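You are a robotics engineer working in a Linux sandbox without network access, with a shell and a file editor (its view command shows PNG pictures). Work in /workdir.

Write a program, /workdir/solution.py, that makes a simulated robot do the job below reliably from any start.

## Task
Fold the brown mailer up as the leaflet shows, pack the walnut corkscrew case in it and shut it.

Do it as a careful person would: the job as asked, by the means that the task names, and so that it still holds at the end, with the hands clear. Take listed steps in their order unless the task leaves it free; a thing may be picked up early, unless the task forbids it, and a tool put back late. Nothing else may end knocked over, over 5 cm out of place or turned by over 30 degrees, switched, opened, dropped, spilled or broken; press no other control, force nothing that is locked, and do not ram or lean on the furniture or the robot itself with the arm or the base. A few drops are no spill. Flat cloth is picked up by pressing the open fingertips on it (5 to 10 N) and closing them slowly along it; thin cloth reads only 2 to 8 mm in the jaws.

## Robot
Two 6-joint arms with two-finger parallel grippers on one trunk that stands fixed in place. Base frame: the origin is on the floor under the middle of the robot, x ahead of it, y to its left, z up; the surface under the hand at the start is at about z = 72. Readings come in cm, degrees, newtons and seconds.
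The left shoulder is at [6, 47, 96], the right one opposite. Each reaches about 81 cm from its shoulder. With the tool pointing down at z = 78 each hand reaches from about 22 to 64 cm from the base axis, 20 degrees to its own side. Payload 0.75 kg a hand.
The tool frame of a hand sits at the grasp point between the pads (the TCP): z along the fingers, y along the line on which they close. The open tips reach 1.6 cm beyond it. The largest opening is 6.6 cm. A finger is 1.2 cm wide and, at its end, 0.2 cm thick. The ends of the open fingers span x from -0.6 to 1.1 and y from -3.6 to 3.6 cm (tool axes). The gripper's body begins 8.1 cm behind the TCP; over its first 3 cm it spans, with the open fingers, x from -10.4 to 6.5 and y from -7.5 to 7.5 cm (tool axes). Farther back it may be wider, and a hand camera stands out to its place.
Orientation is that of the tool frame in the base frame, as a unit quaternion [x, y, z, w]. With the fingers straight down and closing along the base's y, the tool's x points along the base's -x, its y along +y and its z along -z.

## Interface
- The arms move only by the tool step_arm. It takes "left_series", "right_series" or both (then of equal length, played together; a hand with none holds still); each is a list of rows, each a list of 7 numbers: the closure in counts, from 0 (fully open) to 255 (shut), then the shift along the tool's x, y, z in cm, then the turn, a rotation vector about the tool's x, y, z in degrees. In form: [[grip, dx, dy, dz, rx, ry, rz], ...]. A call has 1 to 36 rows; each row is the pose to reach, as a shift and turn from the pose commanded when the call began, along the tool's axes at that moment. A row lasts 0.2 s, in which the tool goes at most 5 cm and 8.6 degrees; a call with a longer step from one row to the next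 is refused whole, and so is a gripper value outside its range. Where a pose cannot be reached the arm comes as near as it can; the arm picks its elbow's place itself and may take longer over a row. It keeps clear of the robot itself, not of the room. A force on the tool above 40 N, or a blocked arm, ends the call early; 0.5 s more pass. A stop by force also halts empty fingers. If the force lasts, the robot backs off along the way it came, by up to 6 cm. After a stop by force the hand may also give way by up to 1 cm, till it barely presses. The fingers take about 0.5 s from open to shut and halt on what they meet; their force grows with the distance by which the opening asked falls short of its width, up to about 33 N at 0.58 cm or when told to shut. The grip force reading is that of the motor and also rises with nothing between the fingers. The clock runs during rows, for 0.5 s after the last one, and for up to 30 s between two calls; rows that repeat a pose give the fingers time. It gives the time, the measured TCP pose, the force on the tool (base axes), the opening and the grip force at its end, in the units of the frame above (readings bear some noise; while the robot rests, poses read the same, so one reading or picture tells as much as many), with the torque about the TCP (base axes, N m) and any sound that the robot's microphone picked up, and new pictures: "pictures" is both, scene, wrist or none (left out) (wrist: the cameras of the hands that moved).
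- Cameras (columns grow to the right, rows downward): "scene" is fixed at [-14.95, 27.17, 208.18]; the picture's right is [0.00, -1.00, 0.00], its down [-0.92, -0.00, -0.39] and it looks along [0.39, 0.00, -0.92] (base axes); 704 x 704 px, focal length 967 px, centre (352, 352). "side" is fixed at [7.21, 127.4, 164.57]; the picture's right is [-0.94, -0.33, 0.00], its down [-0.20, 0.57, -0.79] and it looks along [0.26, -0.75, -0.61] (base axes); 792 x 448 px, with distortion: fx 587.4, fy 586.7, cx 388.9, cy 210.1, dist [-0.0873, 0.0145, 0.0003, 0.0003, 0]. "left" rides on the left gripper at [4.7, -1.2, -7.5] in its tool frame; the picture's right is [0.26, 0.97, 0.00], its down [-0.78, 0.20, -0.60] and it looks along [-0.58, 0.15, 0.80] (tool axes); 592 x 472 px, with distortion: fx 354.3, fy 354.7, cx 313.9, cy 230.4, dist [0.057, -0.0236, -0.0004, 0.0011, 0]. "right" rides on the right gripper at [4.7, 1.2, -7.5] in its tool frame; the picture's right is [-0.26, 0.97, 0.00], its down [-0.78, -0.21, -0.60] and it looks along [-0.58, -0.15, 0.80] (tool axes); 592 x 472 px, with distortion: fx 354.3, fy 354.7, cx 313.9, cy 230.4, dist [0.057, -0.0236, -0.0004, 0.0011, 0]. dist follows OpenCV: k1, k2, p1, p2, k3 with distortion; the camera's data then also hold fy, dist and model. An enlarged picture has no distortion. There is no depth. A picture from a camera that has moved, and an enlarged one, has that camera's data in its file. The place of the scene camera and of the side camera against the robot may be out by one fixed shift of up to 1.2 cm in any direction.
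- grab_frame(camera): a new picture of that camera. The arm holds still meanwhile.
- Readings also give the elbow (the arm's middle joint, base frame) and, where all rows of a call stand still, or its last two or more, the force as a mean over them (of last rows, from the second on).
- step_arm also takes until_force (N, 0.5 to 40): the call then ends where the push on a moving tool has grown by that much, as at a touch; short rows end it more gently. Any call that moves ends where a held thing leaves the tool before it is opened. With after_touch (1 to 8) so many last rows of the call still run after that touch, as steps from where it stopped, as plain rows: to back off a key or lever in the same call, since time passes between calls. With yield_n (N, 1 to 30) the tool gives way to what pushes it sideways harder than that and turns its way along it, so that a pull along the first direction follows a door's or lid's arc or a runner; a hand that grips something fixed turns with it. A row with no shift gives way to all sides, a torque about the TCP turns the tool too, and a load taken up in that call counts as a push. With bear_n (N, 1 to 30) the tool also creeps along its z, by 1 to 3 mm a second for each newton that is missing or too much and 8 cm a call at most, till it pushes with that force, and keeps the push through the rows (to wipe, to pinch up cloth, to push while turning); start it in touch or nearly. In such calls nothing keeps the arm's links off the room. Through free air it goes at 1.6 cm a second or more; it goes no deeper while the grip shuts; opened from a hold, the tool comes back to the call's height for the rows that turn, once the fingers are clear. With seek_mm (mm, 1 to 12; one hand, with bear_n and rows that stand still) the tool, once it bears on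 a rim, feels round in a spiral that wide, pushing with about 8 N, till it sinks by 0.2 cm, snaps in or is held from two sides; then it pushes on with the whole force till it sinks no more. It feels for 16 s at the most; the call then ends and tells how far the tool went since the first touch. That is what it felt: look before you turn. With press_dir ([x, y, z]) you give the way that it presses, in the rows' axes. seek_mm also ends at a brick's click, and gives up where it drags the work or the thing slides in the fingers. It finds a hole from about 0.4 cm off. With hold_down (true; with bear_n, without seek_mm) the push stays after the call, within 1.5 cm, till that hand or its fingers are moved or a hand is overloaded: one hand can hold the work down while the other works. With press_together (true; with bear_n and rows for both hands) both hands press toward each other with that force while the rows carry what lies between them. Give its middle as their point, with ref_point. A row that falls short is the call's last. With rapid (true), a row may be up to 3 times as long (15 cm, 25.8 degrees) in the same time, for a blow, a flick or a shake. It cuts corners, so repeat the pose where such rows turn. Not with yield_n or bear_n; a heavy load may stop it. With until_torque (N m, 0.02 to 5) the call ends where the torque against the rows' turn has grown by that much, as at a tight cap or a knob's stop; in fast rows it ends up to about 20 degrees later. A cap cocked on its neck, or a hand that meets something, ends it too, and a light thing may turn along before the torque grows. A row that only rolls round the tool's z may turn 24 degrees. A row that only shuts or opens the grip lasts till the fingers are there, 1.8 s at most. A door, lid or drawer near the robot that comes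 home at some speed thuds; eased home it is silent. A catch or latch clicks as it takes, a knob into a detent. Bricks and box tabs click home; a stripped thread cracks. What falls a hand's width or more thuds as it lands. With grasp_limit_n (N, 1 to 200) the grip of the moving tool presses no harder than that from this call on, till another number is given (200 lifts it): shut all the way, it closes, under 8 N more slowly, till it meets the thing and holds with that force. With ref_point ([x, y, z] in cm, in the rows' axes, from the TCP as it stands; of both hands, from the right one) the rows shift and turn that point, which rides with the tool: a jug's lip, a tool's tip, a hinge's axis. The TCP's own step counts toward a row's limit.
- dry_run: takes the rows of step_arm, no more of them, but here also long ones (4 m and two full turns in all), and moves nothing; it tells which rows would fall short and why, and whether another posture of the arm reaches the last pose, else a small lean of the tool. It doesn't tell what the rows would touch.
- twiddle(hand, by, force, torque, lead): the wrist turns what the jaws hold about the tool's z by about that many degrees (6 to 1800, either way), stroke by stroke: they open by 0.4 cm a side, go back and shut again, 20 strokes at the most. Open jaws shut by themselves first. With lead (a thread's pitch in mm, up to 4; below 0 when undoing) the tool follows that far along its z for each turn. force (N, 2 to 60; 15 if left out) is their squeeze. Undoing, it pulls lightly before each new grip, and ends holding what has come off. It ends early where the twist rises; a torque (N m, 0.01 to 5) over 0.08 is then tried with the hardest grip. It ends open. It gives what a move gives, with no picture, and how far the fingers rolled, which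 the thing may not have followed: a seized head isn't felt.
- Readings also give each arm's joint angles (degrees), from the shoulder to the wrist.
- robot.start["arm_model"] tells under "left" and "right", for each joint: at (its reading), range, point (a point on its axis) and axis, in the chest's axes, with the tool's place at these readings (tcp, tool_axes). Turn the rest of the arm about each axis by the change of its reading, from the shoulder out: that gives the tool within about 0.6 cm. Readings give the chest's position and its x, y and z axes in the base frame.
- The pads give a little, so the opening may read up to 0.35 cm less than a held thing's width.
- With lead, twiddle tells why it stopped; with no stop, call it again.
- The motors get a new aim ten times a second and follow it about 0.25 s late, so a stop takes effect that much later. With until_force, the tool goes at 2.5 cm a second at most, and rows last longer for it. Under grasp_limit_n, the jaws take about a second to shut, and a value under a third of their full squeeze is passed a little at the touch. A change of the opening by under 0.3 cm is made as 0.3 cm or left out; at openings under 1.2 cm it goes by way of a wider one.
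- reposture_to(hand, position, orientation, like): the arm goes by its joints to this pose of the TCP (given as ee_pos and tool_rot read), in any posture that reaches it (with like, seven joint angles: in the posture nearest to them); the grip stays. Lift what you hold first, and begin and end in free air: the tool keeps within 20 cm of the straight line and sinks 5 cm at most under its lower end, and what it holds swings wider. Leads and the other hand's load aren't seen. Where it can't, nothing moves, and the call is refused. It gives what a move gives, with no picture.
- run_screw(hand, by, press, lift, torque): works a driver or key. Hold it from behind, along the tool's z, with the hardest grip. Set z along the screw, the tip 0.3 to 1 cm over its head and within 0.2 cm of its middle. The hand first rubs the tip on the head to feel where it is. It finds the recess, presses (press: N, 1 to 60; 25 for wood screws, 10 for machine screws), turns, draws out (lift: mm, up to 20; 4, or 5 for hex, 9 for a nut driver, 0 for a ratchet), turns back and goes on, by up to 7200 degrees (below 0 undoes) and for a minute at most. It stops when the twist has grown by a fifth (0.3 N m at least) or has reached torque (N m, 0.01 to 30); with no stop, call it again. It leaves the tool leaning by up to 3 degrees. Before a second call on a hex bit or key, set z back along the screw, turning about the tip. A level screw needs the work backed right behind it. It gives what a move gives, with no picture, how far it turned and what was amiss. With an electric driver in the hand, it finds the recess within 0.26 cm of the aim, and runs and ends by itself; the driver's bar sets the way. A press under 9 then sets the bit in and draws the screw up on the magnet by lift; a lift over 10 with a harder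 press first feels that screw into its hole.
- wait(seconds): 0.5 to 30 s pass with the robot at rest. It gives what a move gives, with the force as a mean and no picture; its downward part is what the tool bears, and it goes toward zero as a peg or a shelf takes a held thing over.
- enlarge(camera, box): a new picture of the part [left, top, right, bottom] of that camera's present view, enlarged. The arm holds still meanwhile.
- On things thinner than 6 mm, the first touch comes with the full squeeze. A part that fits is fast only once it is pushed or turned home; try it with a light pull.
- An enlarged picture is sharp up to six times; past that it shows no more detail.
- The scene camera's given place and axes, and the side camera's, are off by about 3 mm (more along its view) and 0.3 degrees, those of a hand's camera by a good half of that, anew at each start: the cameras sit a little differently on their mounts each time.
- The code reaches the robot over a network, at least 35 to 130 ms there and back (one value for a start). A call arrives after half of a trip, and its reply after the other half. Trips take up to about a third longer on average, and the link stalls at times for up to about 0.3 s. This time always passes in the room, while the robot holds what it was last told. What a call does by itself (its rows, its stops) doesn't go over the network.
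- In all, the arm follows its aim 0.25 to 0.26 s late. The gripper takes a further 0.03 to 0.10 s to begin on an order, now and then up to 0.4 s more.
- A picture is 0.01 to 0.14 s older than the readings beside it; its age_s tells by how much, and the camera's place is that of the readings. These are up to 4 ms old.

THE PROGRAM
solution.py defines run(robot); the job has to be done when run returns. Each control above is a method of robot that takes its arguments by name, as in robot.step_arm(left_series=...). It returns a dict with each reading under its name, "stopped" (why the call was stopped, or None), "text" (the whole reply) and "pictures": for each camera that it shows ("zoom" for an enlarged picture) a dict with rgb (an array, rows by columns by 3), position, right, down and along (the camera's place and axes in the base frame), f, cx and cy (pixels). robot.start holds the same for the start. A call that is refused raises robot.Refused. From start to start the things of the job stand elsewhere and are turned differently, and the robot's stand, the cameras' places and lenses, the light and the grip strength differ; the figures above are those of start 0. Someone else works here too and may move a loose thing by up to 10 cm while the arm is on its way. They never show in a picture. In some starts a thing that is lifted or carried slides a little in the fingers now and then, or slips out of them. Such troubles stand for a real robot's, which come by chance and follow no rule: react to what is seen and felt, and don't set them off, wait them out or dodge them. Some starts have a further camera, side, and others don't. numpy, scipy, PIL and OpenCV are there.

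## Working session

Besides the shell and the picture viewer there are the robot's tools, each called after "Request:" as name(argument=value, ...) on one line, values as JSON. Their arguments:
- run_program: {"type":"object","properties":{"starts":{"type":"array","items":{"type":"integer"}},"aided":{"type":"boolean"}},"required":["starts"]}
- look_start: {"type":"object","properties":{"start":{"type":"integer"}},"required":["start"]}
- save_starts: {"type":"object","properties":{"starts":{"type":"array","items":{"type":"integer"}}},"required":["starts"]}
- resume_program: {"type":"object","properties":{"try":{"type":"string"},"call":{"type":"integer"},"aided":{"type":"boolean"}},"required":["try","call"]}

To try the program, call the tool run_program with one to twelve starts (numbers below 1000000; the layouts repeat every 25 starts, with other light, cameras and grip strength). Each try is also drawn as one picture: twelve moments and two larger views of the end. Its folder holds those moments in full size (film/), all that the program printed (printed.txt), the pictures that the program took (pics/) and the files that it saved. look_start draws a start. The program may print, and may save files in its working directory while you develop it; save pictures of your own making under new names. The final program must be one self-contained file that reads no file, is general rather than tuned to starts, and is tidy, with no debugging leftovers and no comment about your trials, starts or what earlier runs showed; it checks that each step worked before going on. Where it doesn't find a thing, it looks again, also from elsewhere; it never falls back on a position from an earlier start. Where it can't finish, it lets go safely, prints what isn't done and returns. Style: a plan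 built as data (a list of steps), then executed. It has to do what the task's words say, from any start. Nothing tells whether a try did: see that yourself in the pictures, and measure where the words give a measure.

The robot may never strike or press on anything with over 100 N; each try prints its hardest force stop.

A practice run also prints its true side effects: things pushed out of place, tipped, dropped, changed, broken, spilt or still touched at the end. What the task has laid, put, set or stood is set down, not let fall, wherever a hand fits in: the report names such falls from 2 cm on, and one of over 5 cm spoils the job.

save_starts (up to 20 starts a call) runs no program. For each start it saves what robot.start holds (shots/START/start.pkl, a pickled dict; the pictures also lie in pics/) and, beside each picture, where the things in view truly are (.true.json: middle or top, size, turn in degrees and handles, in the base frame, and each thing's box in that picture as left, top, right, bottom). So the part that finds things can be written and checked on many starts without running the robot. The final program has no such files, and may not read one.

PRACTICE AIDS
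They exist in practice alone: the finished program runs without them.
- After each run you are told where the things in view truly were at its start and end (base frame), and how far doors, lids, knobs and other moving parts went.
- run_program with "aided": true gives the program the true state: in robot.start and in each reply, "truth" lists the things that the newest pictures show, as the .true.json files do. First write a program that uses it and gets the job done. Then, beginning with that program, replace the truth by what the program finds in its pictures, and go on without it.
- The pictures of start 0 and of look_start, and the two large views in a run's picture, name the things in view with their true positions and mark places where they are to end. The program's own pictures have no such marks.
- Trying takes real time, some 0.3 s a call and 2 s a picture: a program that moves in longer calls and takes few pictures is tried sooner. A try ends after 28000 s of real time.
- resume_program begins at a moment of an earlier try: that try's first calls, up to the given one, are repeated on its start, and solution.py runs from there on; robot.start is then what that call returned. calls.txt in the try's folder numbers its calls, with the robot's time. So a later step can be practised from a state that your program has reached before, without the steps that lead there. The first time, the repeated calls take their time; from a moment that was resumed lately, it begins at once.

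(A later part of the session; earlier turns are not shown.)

```bash
cd /workdir; sed -n 1,400p src/f_job.py
```

```text
# ---------------------------------------------------------------- folding
# Poses are written for the right hand in the mailer's frame; the left hand takes their mirror images.

LEFT, RIGHT, BOTH = ("left",), ("right",), HANDS
DEEPEST = 152   # degrees to which a crease can be folded


def tips(point, R, y=0.0, x=0.25):
    """Tool pose that puts a spot of the fingers' ends at a point."""
    return pose(np.asarray(point, float) - R @ [x, y, 1.6], R)


def back_off(T, by):
    return T @ pose((0, 0, -by))


def raised(T, by):
    return pose((0, 0, by)) @ T


def turn_about(T, point, vec):
    R = rot(vec)
    return pose(np.asarray(point) - R @ point, R) @ T


def side_folds(outer, roll):
    """Angles of a side flap's three creases; the one nearer the base takes most of the roll."""
    top = np.interp(roll, [0, 24, 100, 130, 180], [0, 13, 88, 100, 90])
    return {"right outer": outer, "right top": top, "right inner": roll - top}


def other(hand):
    return HANDS[hand == "left"]


def mirrored(hand, T):
    return T if hand == "right" else MIRROR_X @ T @ MIRROR_Y


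def poke(arm, point):
    """Tool pose with the fingertips on a point, leaning away from the shoulder as far as the reach demands."""
    ray = (point - arm.shoulder)[:2]
    lean = degrees(np.arcsin(np.clip((np.linalg.norm(ray) - 55) / 21.6, 0.1, 0.8)))
    return tips(point, aim(degrees(atan2(ray[1], ray[0])), lean, 90 * arm.side))


BLANK_SPOTS = [(s * x, y, CARD) for s in (-1, 1)
               for x, y in ((11, 0), (5, 0), (0, 0), (3, -4), (4, 7.5), (0, 12.5), (5, 15), (0, 18))]
WALL_TOP = tips((8.8, 0, 5.1), aim(180, 40, 180), x=-0.3)
CASE_GRASPS = [tips((0, 0, 0.7 + 0.01 * lean), aim(0, lean)) for lean in range(6, 37, 5)]


class Job:
    """The robot's skills, and what it knows of the mailer and the case."""

    def __init__(self, robot):
        self.rig = Rig(robot)
        self.eyes = Eyes(self.rig)
        self.box = self.case = None     # poses of the mailer and of the case, while that is outside it
        self.grasp = None               # the tool's pose in the frame of the case that it holds
        self.packed = False             # whether the case has been seen in the mailer
        self.seen = dict.fromkeys(CREASES, 0.0)     # the creases' angles at the last look
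        self.angles = dict(self.seen)               # and as the step since should have left them
        self.edge = None                # y of the table's right edge
        self.holder = None              # the hand that holds the mailer, with its pose and push
        self.surveyed = {}              # where the blank lay when each arm was calibrated
        self.nudged = False             # whether the back wall has been set upright since it was last strained
        self.slack = 1.0                # share of the usual tolerance for the mailer's place
        self.felt = set()               # the hands that have felt the blank's height

    def world(self, hand, T):
        return self.box @ mirrored(hand, T)

    def here(self, hand):
        return mirrored(hand, inv(self.box) @ self.rig.arms[hand].true())

    def go(self, hands, way, speed=12.0, gaps=None, force=None, **options):
        """Move through poses; force: what the fingertips are to push with, one for all poses or one for each."""
        way = way if isinstance(way, list) else [way]
        forces = np.broadcast_to(0.0 if force is None else force, (len(way), 3))
        ways = {h: [self.rig.arms[h].loaded(self.world(h, T), self.box[:3, :3] @ (F * [SIDE[h], 1, 1]))
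                    for T, F in zip(way, forces)] for h in hands}
        return self.rig.move(ways, speed, gaps, **options)

    def obstacles(self, hand):
        """Points of what a hand has to keep clear of."""
        rest = self.rig.arms[other(hand)]
        things = [apply(self.box, card_points(self.angles)), apply(rest.true(), hand_points(rest.gap))]
        if self.case is not None and not len(self.rig.arms[hand].load):
            things.append(apply(self.case, CASE_POINTS))
        return np.vstack(things)

    def travel(self, hand, T, gap=None):
        """Go through free air to a pose in the base frame."""
        arm = self.rig.arms[hand]
        corners = find_route(arm, arm.reach(T), max(arm.opening, gap or 0), self.obstacles(hand))
        return self.rig.play({hand: self.rig.swing_path(hand, corners)}, gap, free=True)

    def swing(self, hands, T, gap=None):
        for hand in hands:
            self.travel(hand, self.world(hand, T), gap)

    def park(self):
        """Let go of the mailer and take the hands out of the camera's way."""
        for hand, arm in sorted(self.rig.arms.items(), key=lambda item: item[1].braced):
            if arm.braced:
                self.let_go()
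            if apart(arm.true(), parked(hand))[0] > 3:
                self.travel(hand, parked(hand))

    def lift_off(self, hands, by=6):
        here = {h: raised(self.rig.arms[h].true(), 0.8) for h in hands}
        self.rig.move({h: [T, back_off(T, by)] for h, T in here.items()}, 10, free=True)

    def dwell(self, seconds):
        self.rig.take(self.rig.robot.wait(seconds=seconds))

    def observe(self, creases):
        """Find the mailer and the case in the scene camera's pictures."""
        full = self.eyes.grab()
        if max(self.angles.values()) < 5 and not creases:
            self.box = self.eyes.find_blank(full, first=self.box is None)
        else:
            if self.angles["back"] > 20:
                creases += ("lid",) if self.locked("left") else ("back", "lid")
            changed = max(abs(self.seen[name] - a) for name, a in self.angles.items()) > 15
            guesses = [self.angles, self.seen] if changed else [self.angles]
            self.box, self.angles = self.eyes.find_mailer(full, self.box, guesses, [name for name in CREASES if name in creases])
        self.seen = dict(self.angles)
        if self.edge is None:
            self.edge = find_table_edge(full)
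        if not self.packed:
            self.place_case(Evidence(full, self.box[:3, 3]).find_case())

    def place_case(self, case):
        """Take note of where the case has been seen, if it has."""
        if case is not None:
            self.packed = self.locked("left") and np.all(np.abs(apply(inv(self.box) @ case, CASE_POINTS)[:, :2]) < (8.5, 5.5))
            self.case = None if self.packed else case

    def look(self, *creases):
        """Bring what is known up to date; where the mailer is not made out, try again with the hands elsewhere."""
        for ahead in (16, 0):
            with suppress(Failed):
                return self.observe(creases)
            self.rig.swing({hand: parked(hand, ahead) for hand in HANDS})
        self.observe(creases)

    def seek_case(self):
        """Look for the case with the right hand's camera, in the mailer and then over the table."""
        arm = self.rig.arms["right"]
        for spot in [self.box[:3, 3]] + [np.array([x, y, TABLE]) for x, y in ((54, -12), (54, 4), (42, -14))]:
            ray = unit((spot - arm.shoulder) * [1, 1, 0])
            T = pose(spot - 13 * ray + [0, 0, 27], aim(degrees(atan2(ray[1], ray[0])) / 2, 0))
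            if not self.case_known() and arm.solve(T) is not None:
                self.travel("right", T, OPEN)
                self.place_case(self.eyes.from_hand("right", spot).find_case())

    def unmoved(self, far, turn):
        """Look again and tell whether the mailer still lies where it did."""
        before = self.box
        self.park()
        self.look()
        return np.all(np.array(apart(before, self.box)) < (far, turn))

    def survey(self, hand):
        """Calibrate an arm by what its camera sees of the flat blank."""
        self.surveyed.pop(hand, None)
        self.eyes.sights[hand] = []
        for T in survey_poses(self.rig.arms[hand], self.box):
            self.rig.swing({hand: T})
            self.eyes.sight(hand, self.box)
        if self.unmoved(0.3, 1) and len(self.eyes.sights[hand]) >= 3:
            self.surveyed[hand] = self.box

    def feel(self, hand):
        """Correct the arm's height by touching the blank."""
        self.hold(hand, tips((2, 0, CARD), aim(180, 25, 180), x=-0.3), force=12)
        self.rig.arms[hand].shift[2] -= np.clip(apply(self.here(hand), (-0.3, 0, 1.6))[2] - CARD + 0.05, -0.5, 0.5)
        if self.unmoved(2, 10):
            self.felt.add(hand)

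    def rub(self, ways, gap, press, check=None):
        """Set the fingertips on a thing and slide it over the table."""
        arms, pushed = {h: self.rig.arms[h] for h in ways}, {}
        for hand, way in ways.items():
            self.travel(hand, raised(way[0], 5), gap)
            steps = np.diff([apply(T, TIP) for T in way[:1] + way], axis=0)
            steps /= np.linalg.norm(steps, axis=1)[:, None] + 0.1
            outward = max(steps[-1] @ unit((way[0][:3, 3] - arms[hand].shoulder) * [1, 1, 0]), 0)
            pushes = press * (1 - 0.45 * outward) * (0.5 * steps - [0, 0, 1])      # going outward, the joints' friction adds to it
            pushed[hand] = [arms[hand].loaded(T, F) for T, F in zip(way, pushes)]
        if check:
            check()
        self.rig.move({h: raised(way[0], 0.7) for h, way in ways.items()}, 9, free=True)
        self.rig.move({h: way[:1] + way for h, way in pushed.items()}, 5)
        self.rig.move({h: [raised(arm.true(), z) for z in (-0.3, 1, 6)] for h, arm in arms.items()}, 6)

    def drag(self, goal, press):
        """Slide the blank towards a pose under both hands, or under the left alone till the right can reach it."""
        def track(spot):
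            return np.array([apply(B, spot) for B in poses])

        def reach(hand, spot):
            return np.linalg.norm((track(spot) - self.rig.arms[hand].shoulder)[:, :2], axis=1).max()

        def strain(spots):
            span = (track(spots["left"]) - track(spots["right"]))[:, 1].min() if len(spots) > 1 else 19
            return 4 * max(19 - span, 0) + sum(max(reach(h, p) - 50, 0) + 3 * max(30 - track(p)[:, 0].min(), 0)
                                               + 0.02 * np.linalg.norm(p) for h, p in spots.items())

        goal = pose(goal[:3, 3], self.box[:3, :3] @ rot_z(np.clip(yaw_of(inv(self.box) @ goal), -45, 45)))
        poses = [blend(self.box, goal, s) for s in np.linspace(0, 1.1, 9)]      # the fingers slip a little
        spots = min(({"left": a, "right": b} for a in BLANK_SPOTS for b in BLANK_SPOTS), key=strain)
        if reach("right", spots["right"]) > 64:
            poses = [pose(B[:3, 3], self.box[:3, :3]) for B in poses]
            spots = min(({"left": a} for a in BLANK_SPOTS), key=strain)
        self.rub({h: [poke(self.rig.arms[h], point) for point in track(p)] for h, p in spots.items()}, 0, press)
        self.box = poses[-2]

    def hold(self, hand, T, gap=OPEN, force=14):
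        """Hold the mailer down with the fingertips."""
        self.swing((hand,), back_off(T, 9), gap)
        self.go((hand,), back_off(T, 0.7), 9, free=True)
        self.go((hand,), [T, T], 3, force=[(0, 0, -3), (0, 0, -force)])
        self.holder = (hand, self.world(hand, T), force)
        self.rig.arms[hand].braced = True
        self.note("held", (hand,))

    def let_go(self):
        """End the hold on the mailer."""
        (hand, T, _), self.holder = self.holder, None
        self.rig.arms[hand].braced = False
        if self.rig.arms[hand].opening > 1:
            self.lift_off((hand,), 9)
        else:
            gap = 2.5 if T[2, 3] < TABLE + 10 else 4
            self.rig.move({hand: [T, T, T, raised(T, 6)]}, 9, [0, gap, gap, gap], free=True)

    def stroke(self, hand, way, speed=6.0):
        """Work through stations of pose, opening and push, while the holding hand takes the reaction."""
        pushes = [self.box[:3, :3] @ (np.array(F) * [SIDE[hand], 1, 1]) for _, _, F in way]
        ways = {hand: [self.rig.arms[hand].loaded(self.world(hand, T), F) for (T, _, _), F in zip(way, pushes)]}
        gaps = {hand: [gap for _, gap, _ in way]}
        if self.holder:
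            helper, T, force = self.holder
            ways[helper] = [self.rig.arms[helper].loaded(T, F * [-0.8, -0.8, 0] - [0, 0, force]) for F in pushes]
        self.rig.move(ways, speed, gaps)

    def catch(self, hand, station):
        """Set a fingertip on the table by a flap's edge, press it against the edge and begin to lift, slowly."""
        T, gap, push = station
        push = np.array(push) * [1, 1, 0]
        outside = pose(-0.8 * unit(push)) @ T
        self.swing((hand,), raised(outside, 7), gap)
        self.go((hand,), raised(outside, 0.5), 9, free=True)
        way = [(outside, gap, (0, 0, -5))] + [(P, gap, s * push - [0, 0, down]) for P, s, down in (
            (outside, 0.3, 3), (outside, 0.7, 3), (T, 0.7, 3), (T, 1, 3), (T, 1, 3), (T, 1, 1.5), (T, 1, 0))]
        self.stroke(hand, way + [(raised(T, z), gap, push) for z in (0.1, 0.25)], 2.5)

    def raise_front(self, hand):
        """Lift the wall's edge on one corner of a fingertip, roll the other corner in under it and push the wall over."""
        def station(a, load=1.0, tilt=16, turn=0):
            R = rot_y(tilt) @ aim(np.interp(a, [25, 60], [97, 90]) + turn, np.interp(a, [80, 130], [5.5, 12]), 90)
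            gap = np.interp(a, [50, 100], [OPEN, 3])
            if a < 82:
                point = on_panel("front", {"front": a}, 6, -9.95) - (0, 0, np.interp(a, [40, 70], [0, 0.9]))
            else:
                point = on_panel("front", {"front": a}, 6, -8.85)
            push = np.interp(a, [25, 45, 62, 90, 130, 150], [9, 7, 6.3, 6, 4.5, 3]) * np.array([np.interp(a, [15, 60], [0.2, -0.25]), 1, 0])
            down = np.interp(a, [0, 4, 15, 40, 80, 130, 150], [0, -4, -4, 0, 0, 4.5, 6])
            return tips(point, R, -gap / 2, np.interp(a, [60, 82], [0.85, 0])), gap, load * (push - [0, 0, down])

        self.hold(other(hand), tips((1.2, 4.5, CARD), aim(180, 37, 180), x=-0.3), force=13)
        start = max(self.angles["front"], 16)
        if start < 20:
            self.catch(hand, station(0, 1, 0, -16))
            self.stroke(hand, [station(a, 1, 0, -16) for a in (4, 6, 8, 10, 12)], 2.5)
            self.note("lifted", (hand,))
            self.stroke(hand, [station(13, 1, 8, -16), station(14, 1, 16, -16), station(14)], 2.5)
            self.note("rolled", (hand,))
        else:
            T = pose((0, -1.2, 0)) @ station(start)[0]
            self.swing((hand,), raised(T, 6), OPEN)
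            self.go((hand,), T, 9, free=True)
        self.stroke(hand, [station(a) for a in np.linspace(start, 60, 9)] if start < 60 else [station(start)], 3)
        self.note("half", (hand,))
        self.stroke(hand, [station(a) for a in np.linspace(max(start, 60), DEEPEST, 13)[1:]], 4)
        self.note("over", (hand,))
        self.dwell(10)
        self.note("dwelt", (hand,))
        self.stroke(hand, [station(a, s) for a, s in ((140, 0.3), (122, 0.2), (105, 0.1), (88, 0), (72, 0))], 8)
        self.angles.update({"front": 87, "left front ear": -15, "right front ear": -15})
        self.lift_off((hand,), 9)
        self.note("off", (hand,))

    def lift_lid(self, hand, to=76):
        """Lift a wing's rear edge on one corner of a fingertip, roll the other corner in under it and carry it up."""
        def station(a, tilt, turn, load=1.0):
            edge = on_panel("lid", {"back": a, "lid": min(0.8 * a, 11) * load}, 9.0, 18.86)
            R = rot(tilt * np.array([0.34, 0.94, 0])) @ aim(np.interp(a, [25, to], [-110, -97]) + turn, 5.5 + 0.2 * tilt, 90)
            push = np.interp(a, [10, 16, 30, to], [6.5, 5, 4, 2.3]) * np.array([-0.4, -0.92, 0])
            return tips(edge - (0, 0, np.interp(a, [35, to], [0, 1.5])), R, -OPEN / 2, -0.3), OPEN, load * push

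        self.hold(other(hand), tips((2.5, 0.3, CARD), aim(105, 16, 180), x=-0.3))
        self.catch(hand, station(0, 0, 14))
        self.stroke(hand, [station(a, 0, 14) for a in (1.5, 2.5, 4, 6)], 2.5)
        self.note("lifted", (hand,))
        self.stroke(hand, [station(7, 14, 14), station(8, 30, 14), station(8, 30, -6)], 2.5)
        self.note("rolled", (hand,))
        self.stroke(hand, [station(a, 30, -6) for a in (10, 12, 15, 18, 22, 26, 30)], 3)
        self.note("past", (hand,))
        self.stroke(hand, [station(a, np.interp(a, [30, 60], [30, 12]), -4) for a in np.linspace(30, to, 8)[1:]], 6)
        self.note("up", (hand,))
        self.dwell(3)
        self.stroke(hand, [station(a, 12, 0, 0) for a in (to - 15, to - 30, to - 45, to - 54)], 10)
        self.angles["back"] = 38
        self.lift_off((hand,), 7)
        self.note("off", (hand,))

    def raise_back(self, hand):
        """Push the lid over from behind, sliding towards its crease so that the back wall takes the bend."""
        def station(a, load=1.0):
            R = rot((-np.interp(a, [38, 90, 130], [14, 20, 24]), 0, 0)) @ aim(180, np.interp(a, [38, 100], [45, 25]))
            folds = {"back": a, "lid": load * np.interp(a, [38, 65, 115, 140], [0, 10, 10, 5])}
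            x, y = np.interp(a, [80, 130], [3, 0.5]), np.interp(a, [114, 140], [22, 10.8])
            point = on_panel("lid", folds, 4.8, 24.15) - (1.8, 0, 2) if a < 80 else on_panel("lid", folds, x, y)
            push = np.interp(a, [38, 60, 130, 145], [0, 26, 26, 36]) / (y - 5.15)
            return tips(point, R, -0.2), 0, load * push * np.array([0, -sin(radians(a)), cos(radians(a))])

        self.hold(other(hand), tips((15.8, 0, CARD), aim(180, 25, 180), x=-0.3))
        T = pose((0, 1.3, 0)) @ station(self.angles["back"], 0)[0]
        self.swing((hand,), back_off(T, 8), 0)
        self.go((hand,), T, 10, free=True)
        self.stroke(hand, [station(a) for a in np.linspace(self.angles["back"], 110, 9)], 10)
        self.note("upright", (hand,))
        self.stroke(hand, [station(a) for a in np.linspace(116, DEEPEST, 8)], 7)
        self.note("over", (hand,))
        self.dwell(7)
        self.stroke(hand, [station(a, 0) for a in (140, 130, 120, 110, 95, 81)], 12)
        self.angles.update({"back": 88, "lid": 9, "left back ear": -13, "right back ear": -13})
        self.lift_off((hand,), 6)
        self.note("off", (hand,))

    def grip(self, hand, T, above, gap, force):
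        """Take a standing panel by its faces and hold the mailer down by it."""
        self.swing((hand,), above, gap)
        self.go((hand,), T, 9, free=True)
        self.rig.rest((hand,), 4, 0)
        self.go((hand,), [T, T], 3, force=[(0, 0, -3), (0, 0, -force)])
        self.holder = (hand, self.world(hand, T), force)
        self.rig.arms[hand].braced = True
        self.note("gripped", (hand,))

    def grip_front(self, hand):
        T = tips((4.0, -5.15, 2.7), aim(180, 42))
        if self.angles[hand + " outer"] > 60:
            T = tips((4.3, -5.15, 2.7), aim(180, 29, 180))
        self.grip(hand, T, raised(T, 5), 3, 10)

    def fold_ear(self, hand, wall):
        name = f"right {wall} ear"

        def station(b, load=1.0):
            folds = {wall: np.interp(b, [0, 20, 100, 140], [self.angles[wall], 90, 90, 90 if wall == "front" else 81]), name: b}
            push = 2.0 * load * panel_poses(folds)[name][:3, 2] - (0, 0, np.interp(b, [60, 120], [0, 0.5]))
            if wall == "back":
                R = aim(np.interp(b, [0, 80, 155], [192, 168, 154]), 53, 90)
                return tips(on_panel(name, folds, 12.0, 7.3), R, 0, np.interp(b, [0, 60, 120], [1.0, 0.6, -0.3])), 0, push
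            point = on_panel(name, folds, 12.0, -7.3)
            gap = float(np.clip(point[1] + 7.2, 1.5, 5.5))
            return tips(point, aim(180, 36), -gap / 2 - np.interp(b, [0, 40, 110], [0.6, 0.2, 0]), np.interp(b, [20, 60], [0.25, -0.2])), gap, push

        self.grip_front(other(hand))
        self.nudged = False
        T, gap, push = station(-18)
        T = pose(-0.8 * unit(push)) @ T
        self.swing((hand,), back_off(T, 7), gap)
        self.go((hand,), T, 9, free=True)
        self.stroke(hand, [station(b) for b in np.linspace(-12, 155, 15)], 5)
        self.note("over", (hand,))
        self.dwell(7)
        T, gap, _ = station(80)
        self.stroke(hand, [station(b, 0) for b in (140, 120, 100, 80)] + [(back_off(raised(T, 1), 7), gap, (0, 0, 0))], 9)
        self.angles[f"{hand} {wall} ear"] = 96
        self.note("off", (hand,))

    def lift_side(self, hand):
        """Tilt the mailer by its front wall, put the fingers under the side flap's edge and carry it up."""
        def station(a, t, load=1.0):
            R = aim(np.interp(a, [40, 90], [180, 168]), 42)
            folds, slope = side_folds(a, t), a + t
            point = on_panel("right inner", folds, 18.97, -2.2) + 2.2 * (rot_y(14.6) @ R[:, 2]) * np.array([1, 0, 1])
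            if slope > 63:
                point = on_panel("right inner", folds, 16.8, -2.2)
            push = load * 2.0 * np.array([-sin(radians(slope)), 0, cos(radians(slope))])
            return tips(point, R, 0, -0.3), 2.0, push

        self.grip_front(other(hand))
        helper, held, force = self.holder
```

```bash
cd /workdir; sed -n 400,760p src/f_job.py
```

```text
        helper, held, force = self.holder
        s, far = SIDE[hand], 9.0 if self.angles[other(hand) + " outer"] > 60 else 19.0
        tilt = degrees(3.6 / (19 + far))
        tilted = self.box @ turn_about(inv(self.box) @ held, (-s * far, 0, 0), (0, -s * tilt, 0))
        T, gap, _ = station(12, 8)
        self.swing((hand,), pose((4, 0, 6)) @ T, gap)
        self.rig.arms[helper].braced = False
        self.rig.move({helper: [held, tilted]}, 3)
        self.note("tilted", (helper,))
        self.go((hand,), [pose((3, 0, 0)) @ T, T], 8, free=True)
        self.note("under", (hand,))
        self.stroke(hand, [station(13, 10), station(15, 12)], 2)
        self.rig.arms[helper].braced = True
        self.note("down", (hand,))
        self.stroke(hand, [station(a, np.interp(a, [15, 40], [12, 14])) for a in (22, 30, 40, 50, 60, 70, 80, 88)], 6)
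        self.note("up", (hand,))
        self.stroke(hand, [station(90, t) for t in (30, 50, 70)], 6)
        self.note("over", (hand,))
        self.dwell(4)
        self.stroke(hand, [station(a, t, 0) for a, t in ((80, 55), (65, 45), (50, 35), (38, 28))], 9)
        self.angles.update({hand + " outer": 48, hand + " top": 35})
        self.lift_off((hand,), 4)
        self.note("off", (hand,))

    def roll_side(self, hand):
        """Push the inner wall over the ears and down with one finger while the other backs the outer wall, then clamp."""
        def station(a, t, load=1.0):
            folds, slope = side_folds(a, t), a + t
            point = on_panel("right inner", folds, np.interp(t, [110, 150], [17.4, 18.0]), -1.5)
            gap = max(np.interp(t, [90, 115], [9.7, 9.05]) - point[0], 2.0 if t < 100 else 0)
            push = load * np.interp(t, [40, 80, 110], [1.5, 3, 4]) * panel_poses(folds)["right inner"][:3, 2]
            R = rot((12, 0, 0)) @ aim(180, np.interp(slope, [110, 180], [12, 2]), -90)
            return tips(point, R, -gap / 2 - np.interp(slope, [150, 210], [0.2, 0])), gap, push * [t < 105, 0, 1]

        def backing(a, lean, gap):
            """With the flap curled already, the outer finger stands the wall up while the inner one passes over it."""
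            push = np.interp(a, [45, 90], [0, 4]) * panel_poses({"right outer": a})["right outer"][:3, 2]
            point = on_panel("right outer", {"right outer": a}, 12.9, -1.5)
            return tips(point, rot((12, 0, 0)) @ aim(180, lean, -90), gap / 2), gap, push

        def clamp(lean, gap):
            return tips((9.0, -1.5, 1.1), rot((12, 0, 0)) @ aim(180, lean, -90), gap / 2), 0, (0, 0, 0)

        self.grip_front(other(hand))
        clicks = self.rig.clicks
        if self.angles[hand + " top"] + self.angles[hand + " inner"] < 72:
            T, gap, _ = station(38, 28)
            T = pose((0.8, 0, 0)) @ T
            self.swing((hand,), raised(T, 5), gap)
            way = [station(*w) for w in ((50, 38), (62, 48), (74, 58), (84, 70), (89, 82), (90, 94), (90, 106))]
        else:
            T = backing(25, 22, OPEN)[0]
            self.swing((hand,), back_off(T, 8), OPEN)
            way = [backing(*w) for w in ((45, 22, OPEN), (68, 22, OPEN), (90, 24, OPEN), (90, 24, 4.6), (90, 12, 4))]
        self.go((hand,), T, 9, free=True)
        self.stroke(hand, way, 6)
        self.note("t106", (hand,))
        self.stroke(hand, [station(90, t) for t in (118, 130, 140, 150, 158)], 4)
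        self.note("t160", (hand,))
        self.stroke(hand, [clamp(-3, 2.0)] * 3, 3)
        self.note("clamp", (hand,))
        for out, back in ((8, -6), (12, -8), (14, -10), (14, -10)):
            for lean in (out, back):
                self.stroke(hand, [clamp(lean, self.rig.arms[hand].gap)], 3)
                self.note("rock", (hand,))
            if self.rig.clicks > clicks:
                break
        self.stroke(hand, [clamp(0, self.rig.arms[hand].gap)], 3)
        T = station(90, 180)[0]
        self.stroke(hand, [(T, 2.4, (0, 0, 0))] * 2 + [(raised(T, 7), 2.4, (0, 0, 0))], 9)
        folds = {"outer": 46, "top": 42, "inner": 68}
        if self.rig.clicks > clicks:
            folds = {"outer": 90, "top": 82, "inner": 97, "front ear": 90, "back ear": 90}
            self.angles["front"] = 90
        self.angles.update({f"{hand} {name}": a for name, a in folds.items()})
        self.nudged &= self.rig.clicks > clicks or self.locked(other(hand))
        self.note("off", (hand,))

    def nudge_back(self, hand):
        """Push the lid forward by its wing, so that the back wall rests as upright as it can."""
        def station(a):
            return tips(on_panel("lid", {"back": a}, 9.5, 15.5), aim(186, 50, 90), 0, 1.0), 0, (0, 0, 0)

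        self.grip_front(other(hand))
        self.swing((hand,), back_off(station(68)[0], 6), 0)
        self.go((hand,), station(68)[0], 9, free=True)
        self.stroke(hand, [station(a) for a in (80, 90, 100)], 6)
        self.note("nudged", (hand,))
        self.nudged, self.angles["back"] = True, 88
        self.stroke(hand, [station(90), station(78), (back_off(station(78)[0], 6), 0, (0, 0, 0))], 8)
        self.note("off", (hand,))

    def slide(self, goal):
        """Slide the mailer to another place by its front wall."""
        self.grip_front("right" if max(self.box[1, 3], goal[1, 3]) < 9 and self.angles["right wing"] < 30 else "left")
        hand, T, force = self.holder
        arm, moved = self.rig.arms[hand], goal @ inv(self.box) @ T
        arm.braced = False
        self.rig.move({hand: [T, moved]}, 6)
        held = self.rig.arms[hand].loaded(moved, np.array([0, 0, -force]))
        self.rig.move({hand: [held, held]}, 3)
        arm.braced, self.box, self.holder = True, goal, (hand, moved, force)

    def bring(self, goal):
        """Move the mailer to a place, by whatever hold it offers at this stage."""
        press, self.slack = 11 * self.slack, 1.0
        if self.angles["front"] < 70:
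            self.drag(goal, press)
        elif self.angles["left wing"] < 30:
            self.slide(goal)
        else:
            poses = [blend(self.box, goal, s) for s in np.linspace(0, 1, 6)]
            self.rub({h: [B @ mirrored(h, WALL_TOP) for B in poses] for h in HANDS}, OPEN, press)
            self.box = goal

    def stands_at(self, place):
        return np.all(np.r_[np.abs(place - self.box)[:2, 3], apart(self.box, place)[1]] / (1.2, 2.2, 5) < self.slack)

    def taken_ground(self, place):
        """Places on the table that the mailer and the right hand need for the work."""
        card = card_points(self.angles)[::3]
        swept = [apply(blend(self.box, place, s), card)[:, :2] for s in np.linspace(0, 1, 8)]
        return cKDTree(np.vstack(swept + [np.mgrid[20:x, -32:y].reshape(2, -1).T for x, y in ((47, 0), (52, -12))]))

    @staticmethod
    def room(ground, case):
        return ground.query(apply(case, CASE_POINTS[CASE_POINTS[:, 2] == 0])[:, :2])[0].min()

    def case_clear(self, place):
        return self.room(self.taken_ground(place), self.case) > 1.0

    def case_spots(self, place):
        """Places on the table at which the case is out of the way, the best first."""
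        ground, shoulder = self.taken_ground(place), self.rig.arms["right"].shoulder
        spots = [flat(x, y, yaw) for x in range(54, 64) for y in np.arange(max(self.edge + 3.8, -20), -4) for yaw in (0, 20)]
        return sorted(spots, key=lambda T: 0.1 * (np.linalg.norm(T[:3, 3] - shoulder) + T[1, 3]) - min(self.room(ground, T), 3))

    def in_reach(self, T):
        arm = self.rig.arms["right"]
        return arm.solve(pose(1.2 * unit(T[:3, 3] - arm.shoulder)) @ T) is not None

    def case_grasps(self, case):
        """The case's frame turned to point away from the arm, and the poses in it from which it can be taken."""
        if case[:3, 0] @ (case[:3, 3] - self.rig.arms["right"].shoulder) < 0:
            case = case @ pose(R=rot_z(180))
        grasps = [G for G in CASE_GRASPS if self.in_reach(case @ G)]
        card = cKDTree(apply(self.box, card_points(self.angles))) if grasps else None
        return case, [G for G in grasps if card.query(apply(case @ G, GRIPPER))[0].min() > 1]

    def pull_case(self):
        """Draw the case under the fingertips to the nearest place at which it can be taken."""
        ground = cKDTree(apply(self.box, card_points(self.angles))[:, :2])
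        shifts = sorted(((x, y, 0) for x in range(-14, 9) for y in range(-16, 5) if hypot(x, y) > 2), key=np.linalg.norm)
        spots = (pose(shift) @ self.case for shift in shifts if self.case[1, 3] + shift[1] > self.edge + 4.5)
        spot = next((T for T in spots if self.room(ground, T) > 1.5 and len(self.case_grasps(T)[1]) > 3), None)
        if spot is None:
            raise Failed("there is no place at which the case can be taken")
        along = unit(spot[:3, 3] - self.case[:3, 3])
        points = np.linspace(self.case[:3, 3] - along, spot[:3, 3], 8) + (0, 0, CASE[2])
        self.rub({"right": [poke(self.rig.arms["right"], p) for p in points]}, 0, 12, partial(self.check_case, 1.8))
        self.case = spot

    def check_case(self, within):
        if not self.eyes.from_hand("right", self.case[:3, 3]).shows_case(self.case, within):
            self.case = None
            raise Failed("the case is no longer where it was seen")

    def take_case(self, case, grasp):
        arm = self.rig.arms["right"]
        self.case, self.grasp = case, grasp
        self.travel("right", raised(case @ grasp, 6), OPEN)
        self.check_case(0.8)
        self.rig.move({"right": case @ grasp}, 8, free=True)
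        self.rig.rest(RIGHT, 3, 0)
        self.note("took", RIGHT)
        if abs(arm.gap - CASE[1] + 0.15) > 0.4:
            raise Failed("the jaws did not close on the case")
        arm.load = apply(inv(grasp), CASE_POINTS)
        self.rig.move({"right": raised(case @ grasp, 2.5)}, 8)

    def set_case(self, spot):
        arm, T = self.rig.arms["right"], spot @ self.grasp
        self.travel("right", raised(T, 2.5))
        self.rig.move({"right": [raised(T, 0.4), arm.loaded(T, np.array([0, 0, -3.0]))]}, 5)
        arm.load, self.case = Arm.load, spot
        self.rig.rest(RIGHT, 3, OPEN)
        self.note("set", RIGHT)
        self.rig.move({"right": raised(T, 6)}, 9, free=True)

    def move_case(self, place):
        spots, (case, grasps) = self.case_spots(place), self.case_grasps(self.case)
        for spot in spots[:12]:
            for grasp in grasps:
                if self.in_reach(spot @ grasp):
                    self.take_case(case, grasp)
                    return self.set_case(spot)
        self.pull_case()

    def pack(self):
        def held(y, z, tilt):
            return turn_about(pose((0, y, z), rot_z(180)), (0, y - 2.4, z), (tilt, 0, 0)) @ self.grasp

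        case, grasps = self.case_grasps(self.case)
        if not grasps:
            return self.pull_case()
        self.take_case(case, grasps[0])
        self.swing(RIGHT, pose((17, 0, 0)) @ held(-2.5, 8.5, 16))
        self.go(RIGHT, held(-2.5, 8, 16), 15, free=True)
        self.note("above", RIGHT)
        self.go(RIGHT, [held(-1.2, 5.3, 16), held(0.1, 2, 16), held(0.5, 0.5, 16)], 5)
        self.note("in", RIGHT)
        self.go(RIGHT, [held(0.5, CARD, 16), held(0.3, CARD, 10)], 3, force=(0, 0, -3))
        self.note("down", RIGHT)
        self.rig.arms["right"].load, self.case = Arm.load, None
        self.rig.rest(RIGHT, 3, 5.6)
        self.note("open", RIGHT)
        self.go(RIGHT, [held(0.3, 1, 10), held(-0.5, 3, 16), held(-3, 7, 16)], 8, free=True)
        self.note("off", RIGHT)

    def grip_tuck(self, hand):
        slope = self.angles["back"] + self.angles["lid"] + self.angles["tuck"] - 90
        T = tips(on_panel("tuck", self.angles, 4, 21.2, CARD / 2), rot((slope, 0, 0)) @ aim(180, 16, 180))
        self.grip(hand, T, back_off(T, 6), 5, 8)

    def fold_wing(self, hand):
        def station(w, load=1.0):
            folds, marks = {**self.angles, "right wing": w}, [0, 45, 90, 125, 155]
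            forward = np.interp(w, marks, [-12, -5, 8, 20, 32]) + folds["back"] + folds["lid"] - 90
            R = rot((forward, 0, 0)) @ aim(180, np.interp(w, marks, [28, 25, 20, 12, 6]), 90)
            x, y = np.interp(w, marks, [0.85, 0.8, 0.25, -0.3, -0.3]), np.interp(w, marks, [0, 0.2, 0.25, 0.2, 0.1])
            push = load * np.interp(w, [0, 15], [1, 4.4]) * panel_poses(folds)["right wing"][:3, 2]
            return tips(on_panel("right wing", folds, 10.9, 16.7), R, y, x), 0, push

        self.grip_tuck(other(hand))
        T = pose((0, 1.2, 0)) @ station(0)[0]
        self.swing((hand,), back_off(T, 7), 0)
        self.go((hand,), T, 9, free=True)
        self.stroke(hand, [station(w) for w in np.linspace(0, 155, 14)], 5)
        self.note("over", (hand,))
        self.dwell(2.5)
        T = station(75)[0]
        self.stroke(hand, [station(w, 0) for w in (140, 120, 100, 75)] + [(back_off(T, 7), 0, (0, 0, 0))], 9)
        self.angles[hand + " wing"] = 97
        self.note("off", (hand,))

    def fold_tuck(self):
        """Take the tuck flap by its end and roll the hand about its crease."""
        def station(t, forward=1.0):
            folds = {**self.angles, "lid": np.interp(forward * t, [0, 30], [self.angles["lid"], 10]), "tuck": t}
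            R = rot((folds["back"] + folds["lid"] + t - 90, 0, 0)) @ aim(180, 72, 180)
            return tips(on_panel("tuck", folds, 5.2, 21.9, CARD / 2), R)

        self.hold("left", WALL_TOP, force=12)
        T = station(self.angles["tuck"], 0)
        self.swing(RIGHT, back_off(T, 6), 5)
        self.go(RIGHT, T, 9, free=True)
        self.rig.rest(RIGHT, 4, 0)
        self.note("gripped", RIGHT)
        self.go(RIGHT, [station(t) for t in np.linspace(10, 106, 13)], 6, force=(0, 0, -1.5), spin=24)
        self.note("over", RIGHT)
        self.dwell(7)
        self.note("dwelt", RIGHT)
        self.go(RIGHT, [station(t, f) for t, f in ((95, 0.3), (85, 0.2), (75, 0.15), (66, 0.1), (58, 0))], 6, spin=24)
        self.note("back", RIGHT)
        self.go(RIGHT, [station(58, 0)] * 2 + [back_off(station(58, 0), 5)], 9, 3, free=True)
        self.angles.update(lid=7, tuck=50)
        self.note("off", RIGHT)

    def close_lid(self):
        """Fold the tuck under one fingertip, pinch the corner of lid and tuck, carry it in and press the lid home."""
        def corner(lid, tuck):
            """The fingertips' spots on the tuck and the lid, and the two creases."""
            folds = {**self.angles, "lid": lid, "tuck": tuck}
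            return [on_panel(name, folds, 0, y) for name, y in (("tuck", 22.4), ("lid", 17.4), ("lid", 19.9), ("lid", 9.95))]

        def hand(tilt):
            return rot((tilt, 0, 0)) @ aim(180, np.interp(tilt, [5, 30], [26, 12]))

        def pushing(share, tuck, gap, tilt, moment):
            lid = rest + share * give
            spot, _, *creases = corner(lid, tuck)
            moments = moment, min(19, 3 * share * give, 0.9 * give)
            force = np.linalg.solve([np.cross([1, 0, 0], spot - crease)[1:] for crease in creases], moments)
            return tips(spot, hand(lid + tilt), gap / 2, 0.75), gap, np.r_[0, force]

        def pinching(lid, tuck, along):
            front, rear, *_ = corner(lid, tuck)
            gap, tilt = np.linalg.norm(front - rear), lid + tuck / 2 - 90
            return tips(front, hand(tilt), gap / 2, 0.75), gap, rot((lid, 0, 0)) @ [0, -2.8, -along]

        def pressing(lid, gap, tilt, down):
            return tips(corner(lid, 90)[1], hand(tilt), -gap / 2, 0.75), gap, (0, 0, -down)

        self.hold("left", WALL_TOP, force=12)
        rest, tuck = self.angles["lid"], self.angles["tuck"]
        give = np.clip(50 - rest, 2, 21)    # degrees by which the lid yields to the push on the tuck
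        T, gap, _ = pushing(0, tuck, 4.6, -3, 0)
        T = pose((0, 0.5, 0.5)) @ T
        self.swing(RIGHT, raised(T, 3), gap)
        self.go(RIGHT, T, 9, free=True)
        self.note("at", RIGHT)
        self.stroke("right", [pushing(*w) for w in (
            (0.15, tuck + 6, 4.6, -7, 3), (0.25, max(72, tuck + 9), 4.6, -12, 10), (0.5, 84, 4.6, -21, 13),
            (0.7, 91, 4.5, -29, 15), (0.9, 98, 4.2, -35, 15), (1, 103, 3.8, -38, 15))], 3)
        self.note("pushed", RIGHT)
        self.stroke("right", [pinching(rest + give + 2, 108, 5), pinching(rest + give + 4, 114, 3)], 2)
        self.note("pinched", RIGHT)
        self.stroke("right", [pinching(a, 114, 2.5) for a in np.linspace(rest + give + 4, 80, 9)[1:]], 4)
        self.note("entered", RIGHT)
        self.stroke("right", [pressing(79, 3.6, 30, 4), pressing(81, 5, 12, 5), pressing(86, 5, 8, 8), pressing(91, 5, 8, 12)], 3)
        self.note("pressed", RIGHT)
        self.dwell(10)
        self.stroke("right", [pressing(91, 5, 8, 3), pressing(88, 5, 8, 0), pressing(82, 5, 8, 0)], 1.5)
        self.angles.update(lid=90, tuck=90)
        self.lift_off(RIGHT, 8)
        self.note("off", RIGHT)

    def press_lid(self):
        """Press the lid home at its front edge."""
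        def station(lid):
            return tips(on_panel("lid", {**self.angles, "lid": lid}, 0, 19.2), aim(180, 15))

        self.swing(RIGHT, raised(station(self.angles["lid"]), 4), 0)
        self.go(RIGHT, raised(station(self.angles["lid"]), 0.4), 8, free=True)
        self.go(RIGHT, [station(91)] * 2, 3, force=[(0, 0, -4), (0, 0, -14)])
        self.note("pressed", RIGHT)
        self.dwell(8)
        self.angles.update(lid=90, tuck=90)
        self.go(RIGHT, [station(91), station(87), raised(station(87), 5)], 4)
        self.note("off", RIGHT)

    def locked(self, hand):
        return self.angles[hand + " outer"] > 80 and self.angles[hand + " top"] + self.angles[hand + " inner"] > 150

    def case_known(self):
        return self.packed or self.case is not None

    def recover(self):
        """After a mishap: put down what is held, let go and draw both hands back."""
        right = self.rig.arms["right"]
        self.holder, self.slack = None, 0.6
        with suppress(Failed, self.rig.robot.Refused):
            if len(right.load) and right.gap > CASE[1] - 0.6:
                self.rig.move({"right": raised(right.true(), 4)}, 6)
                self.set_case(self.case)
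        right.load = Arm.load
        for _ in range(3):
            with suppress(Failed, self.rig.robot.Refused):
                for hand, arm in sorted(self.rig.arms.items(), key=lambda item: item[1].braced):
                    arm.braced = False
                    if arm.true()[2, 3] < TABLE + 25 and not self.rig.withdraw(hand, 1):
                        self.rig.withdraw(hand, 0)
                self.park()
                for hand in HANDS:
                    self.rig.settle(hand)
                return

    def note(self, tag, hands, y=0):
        pass
```

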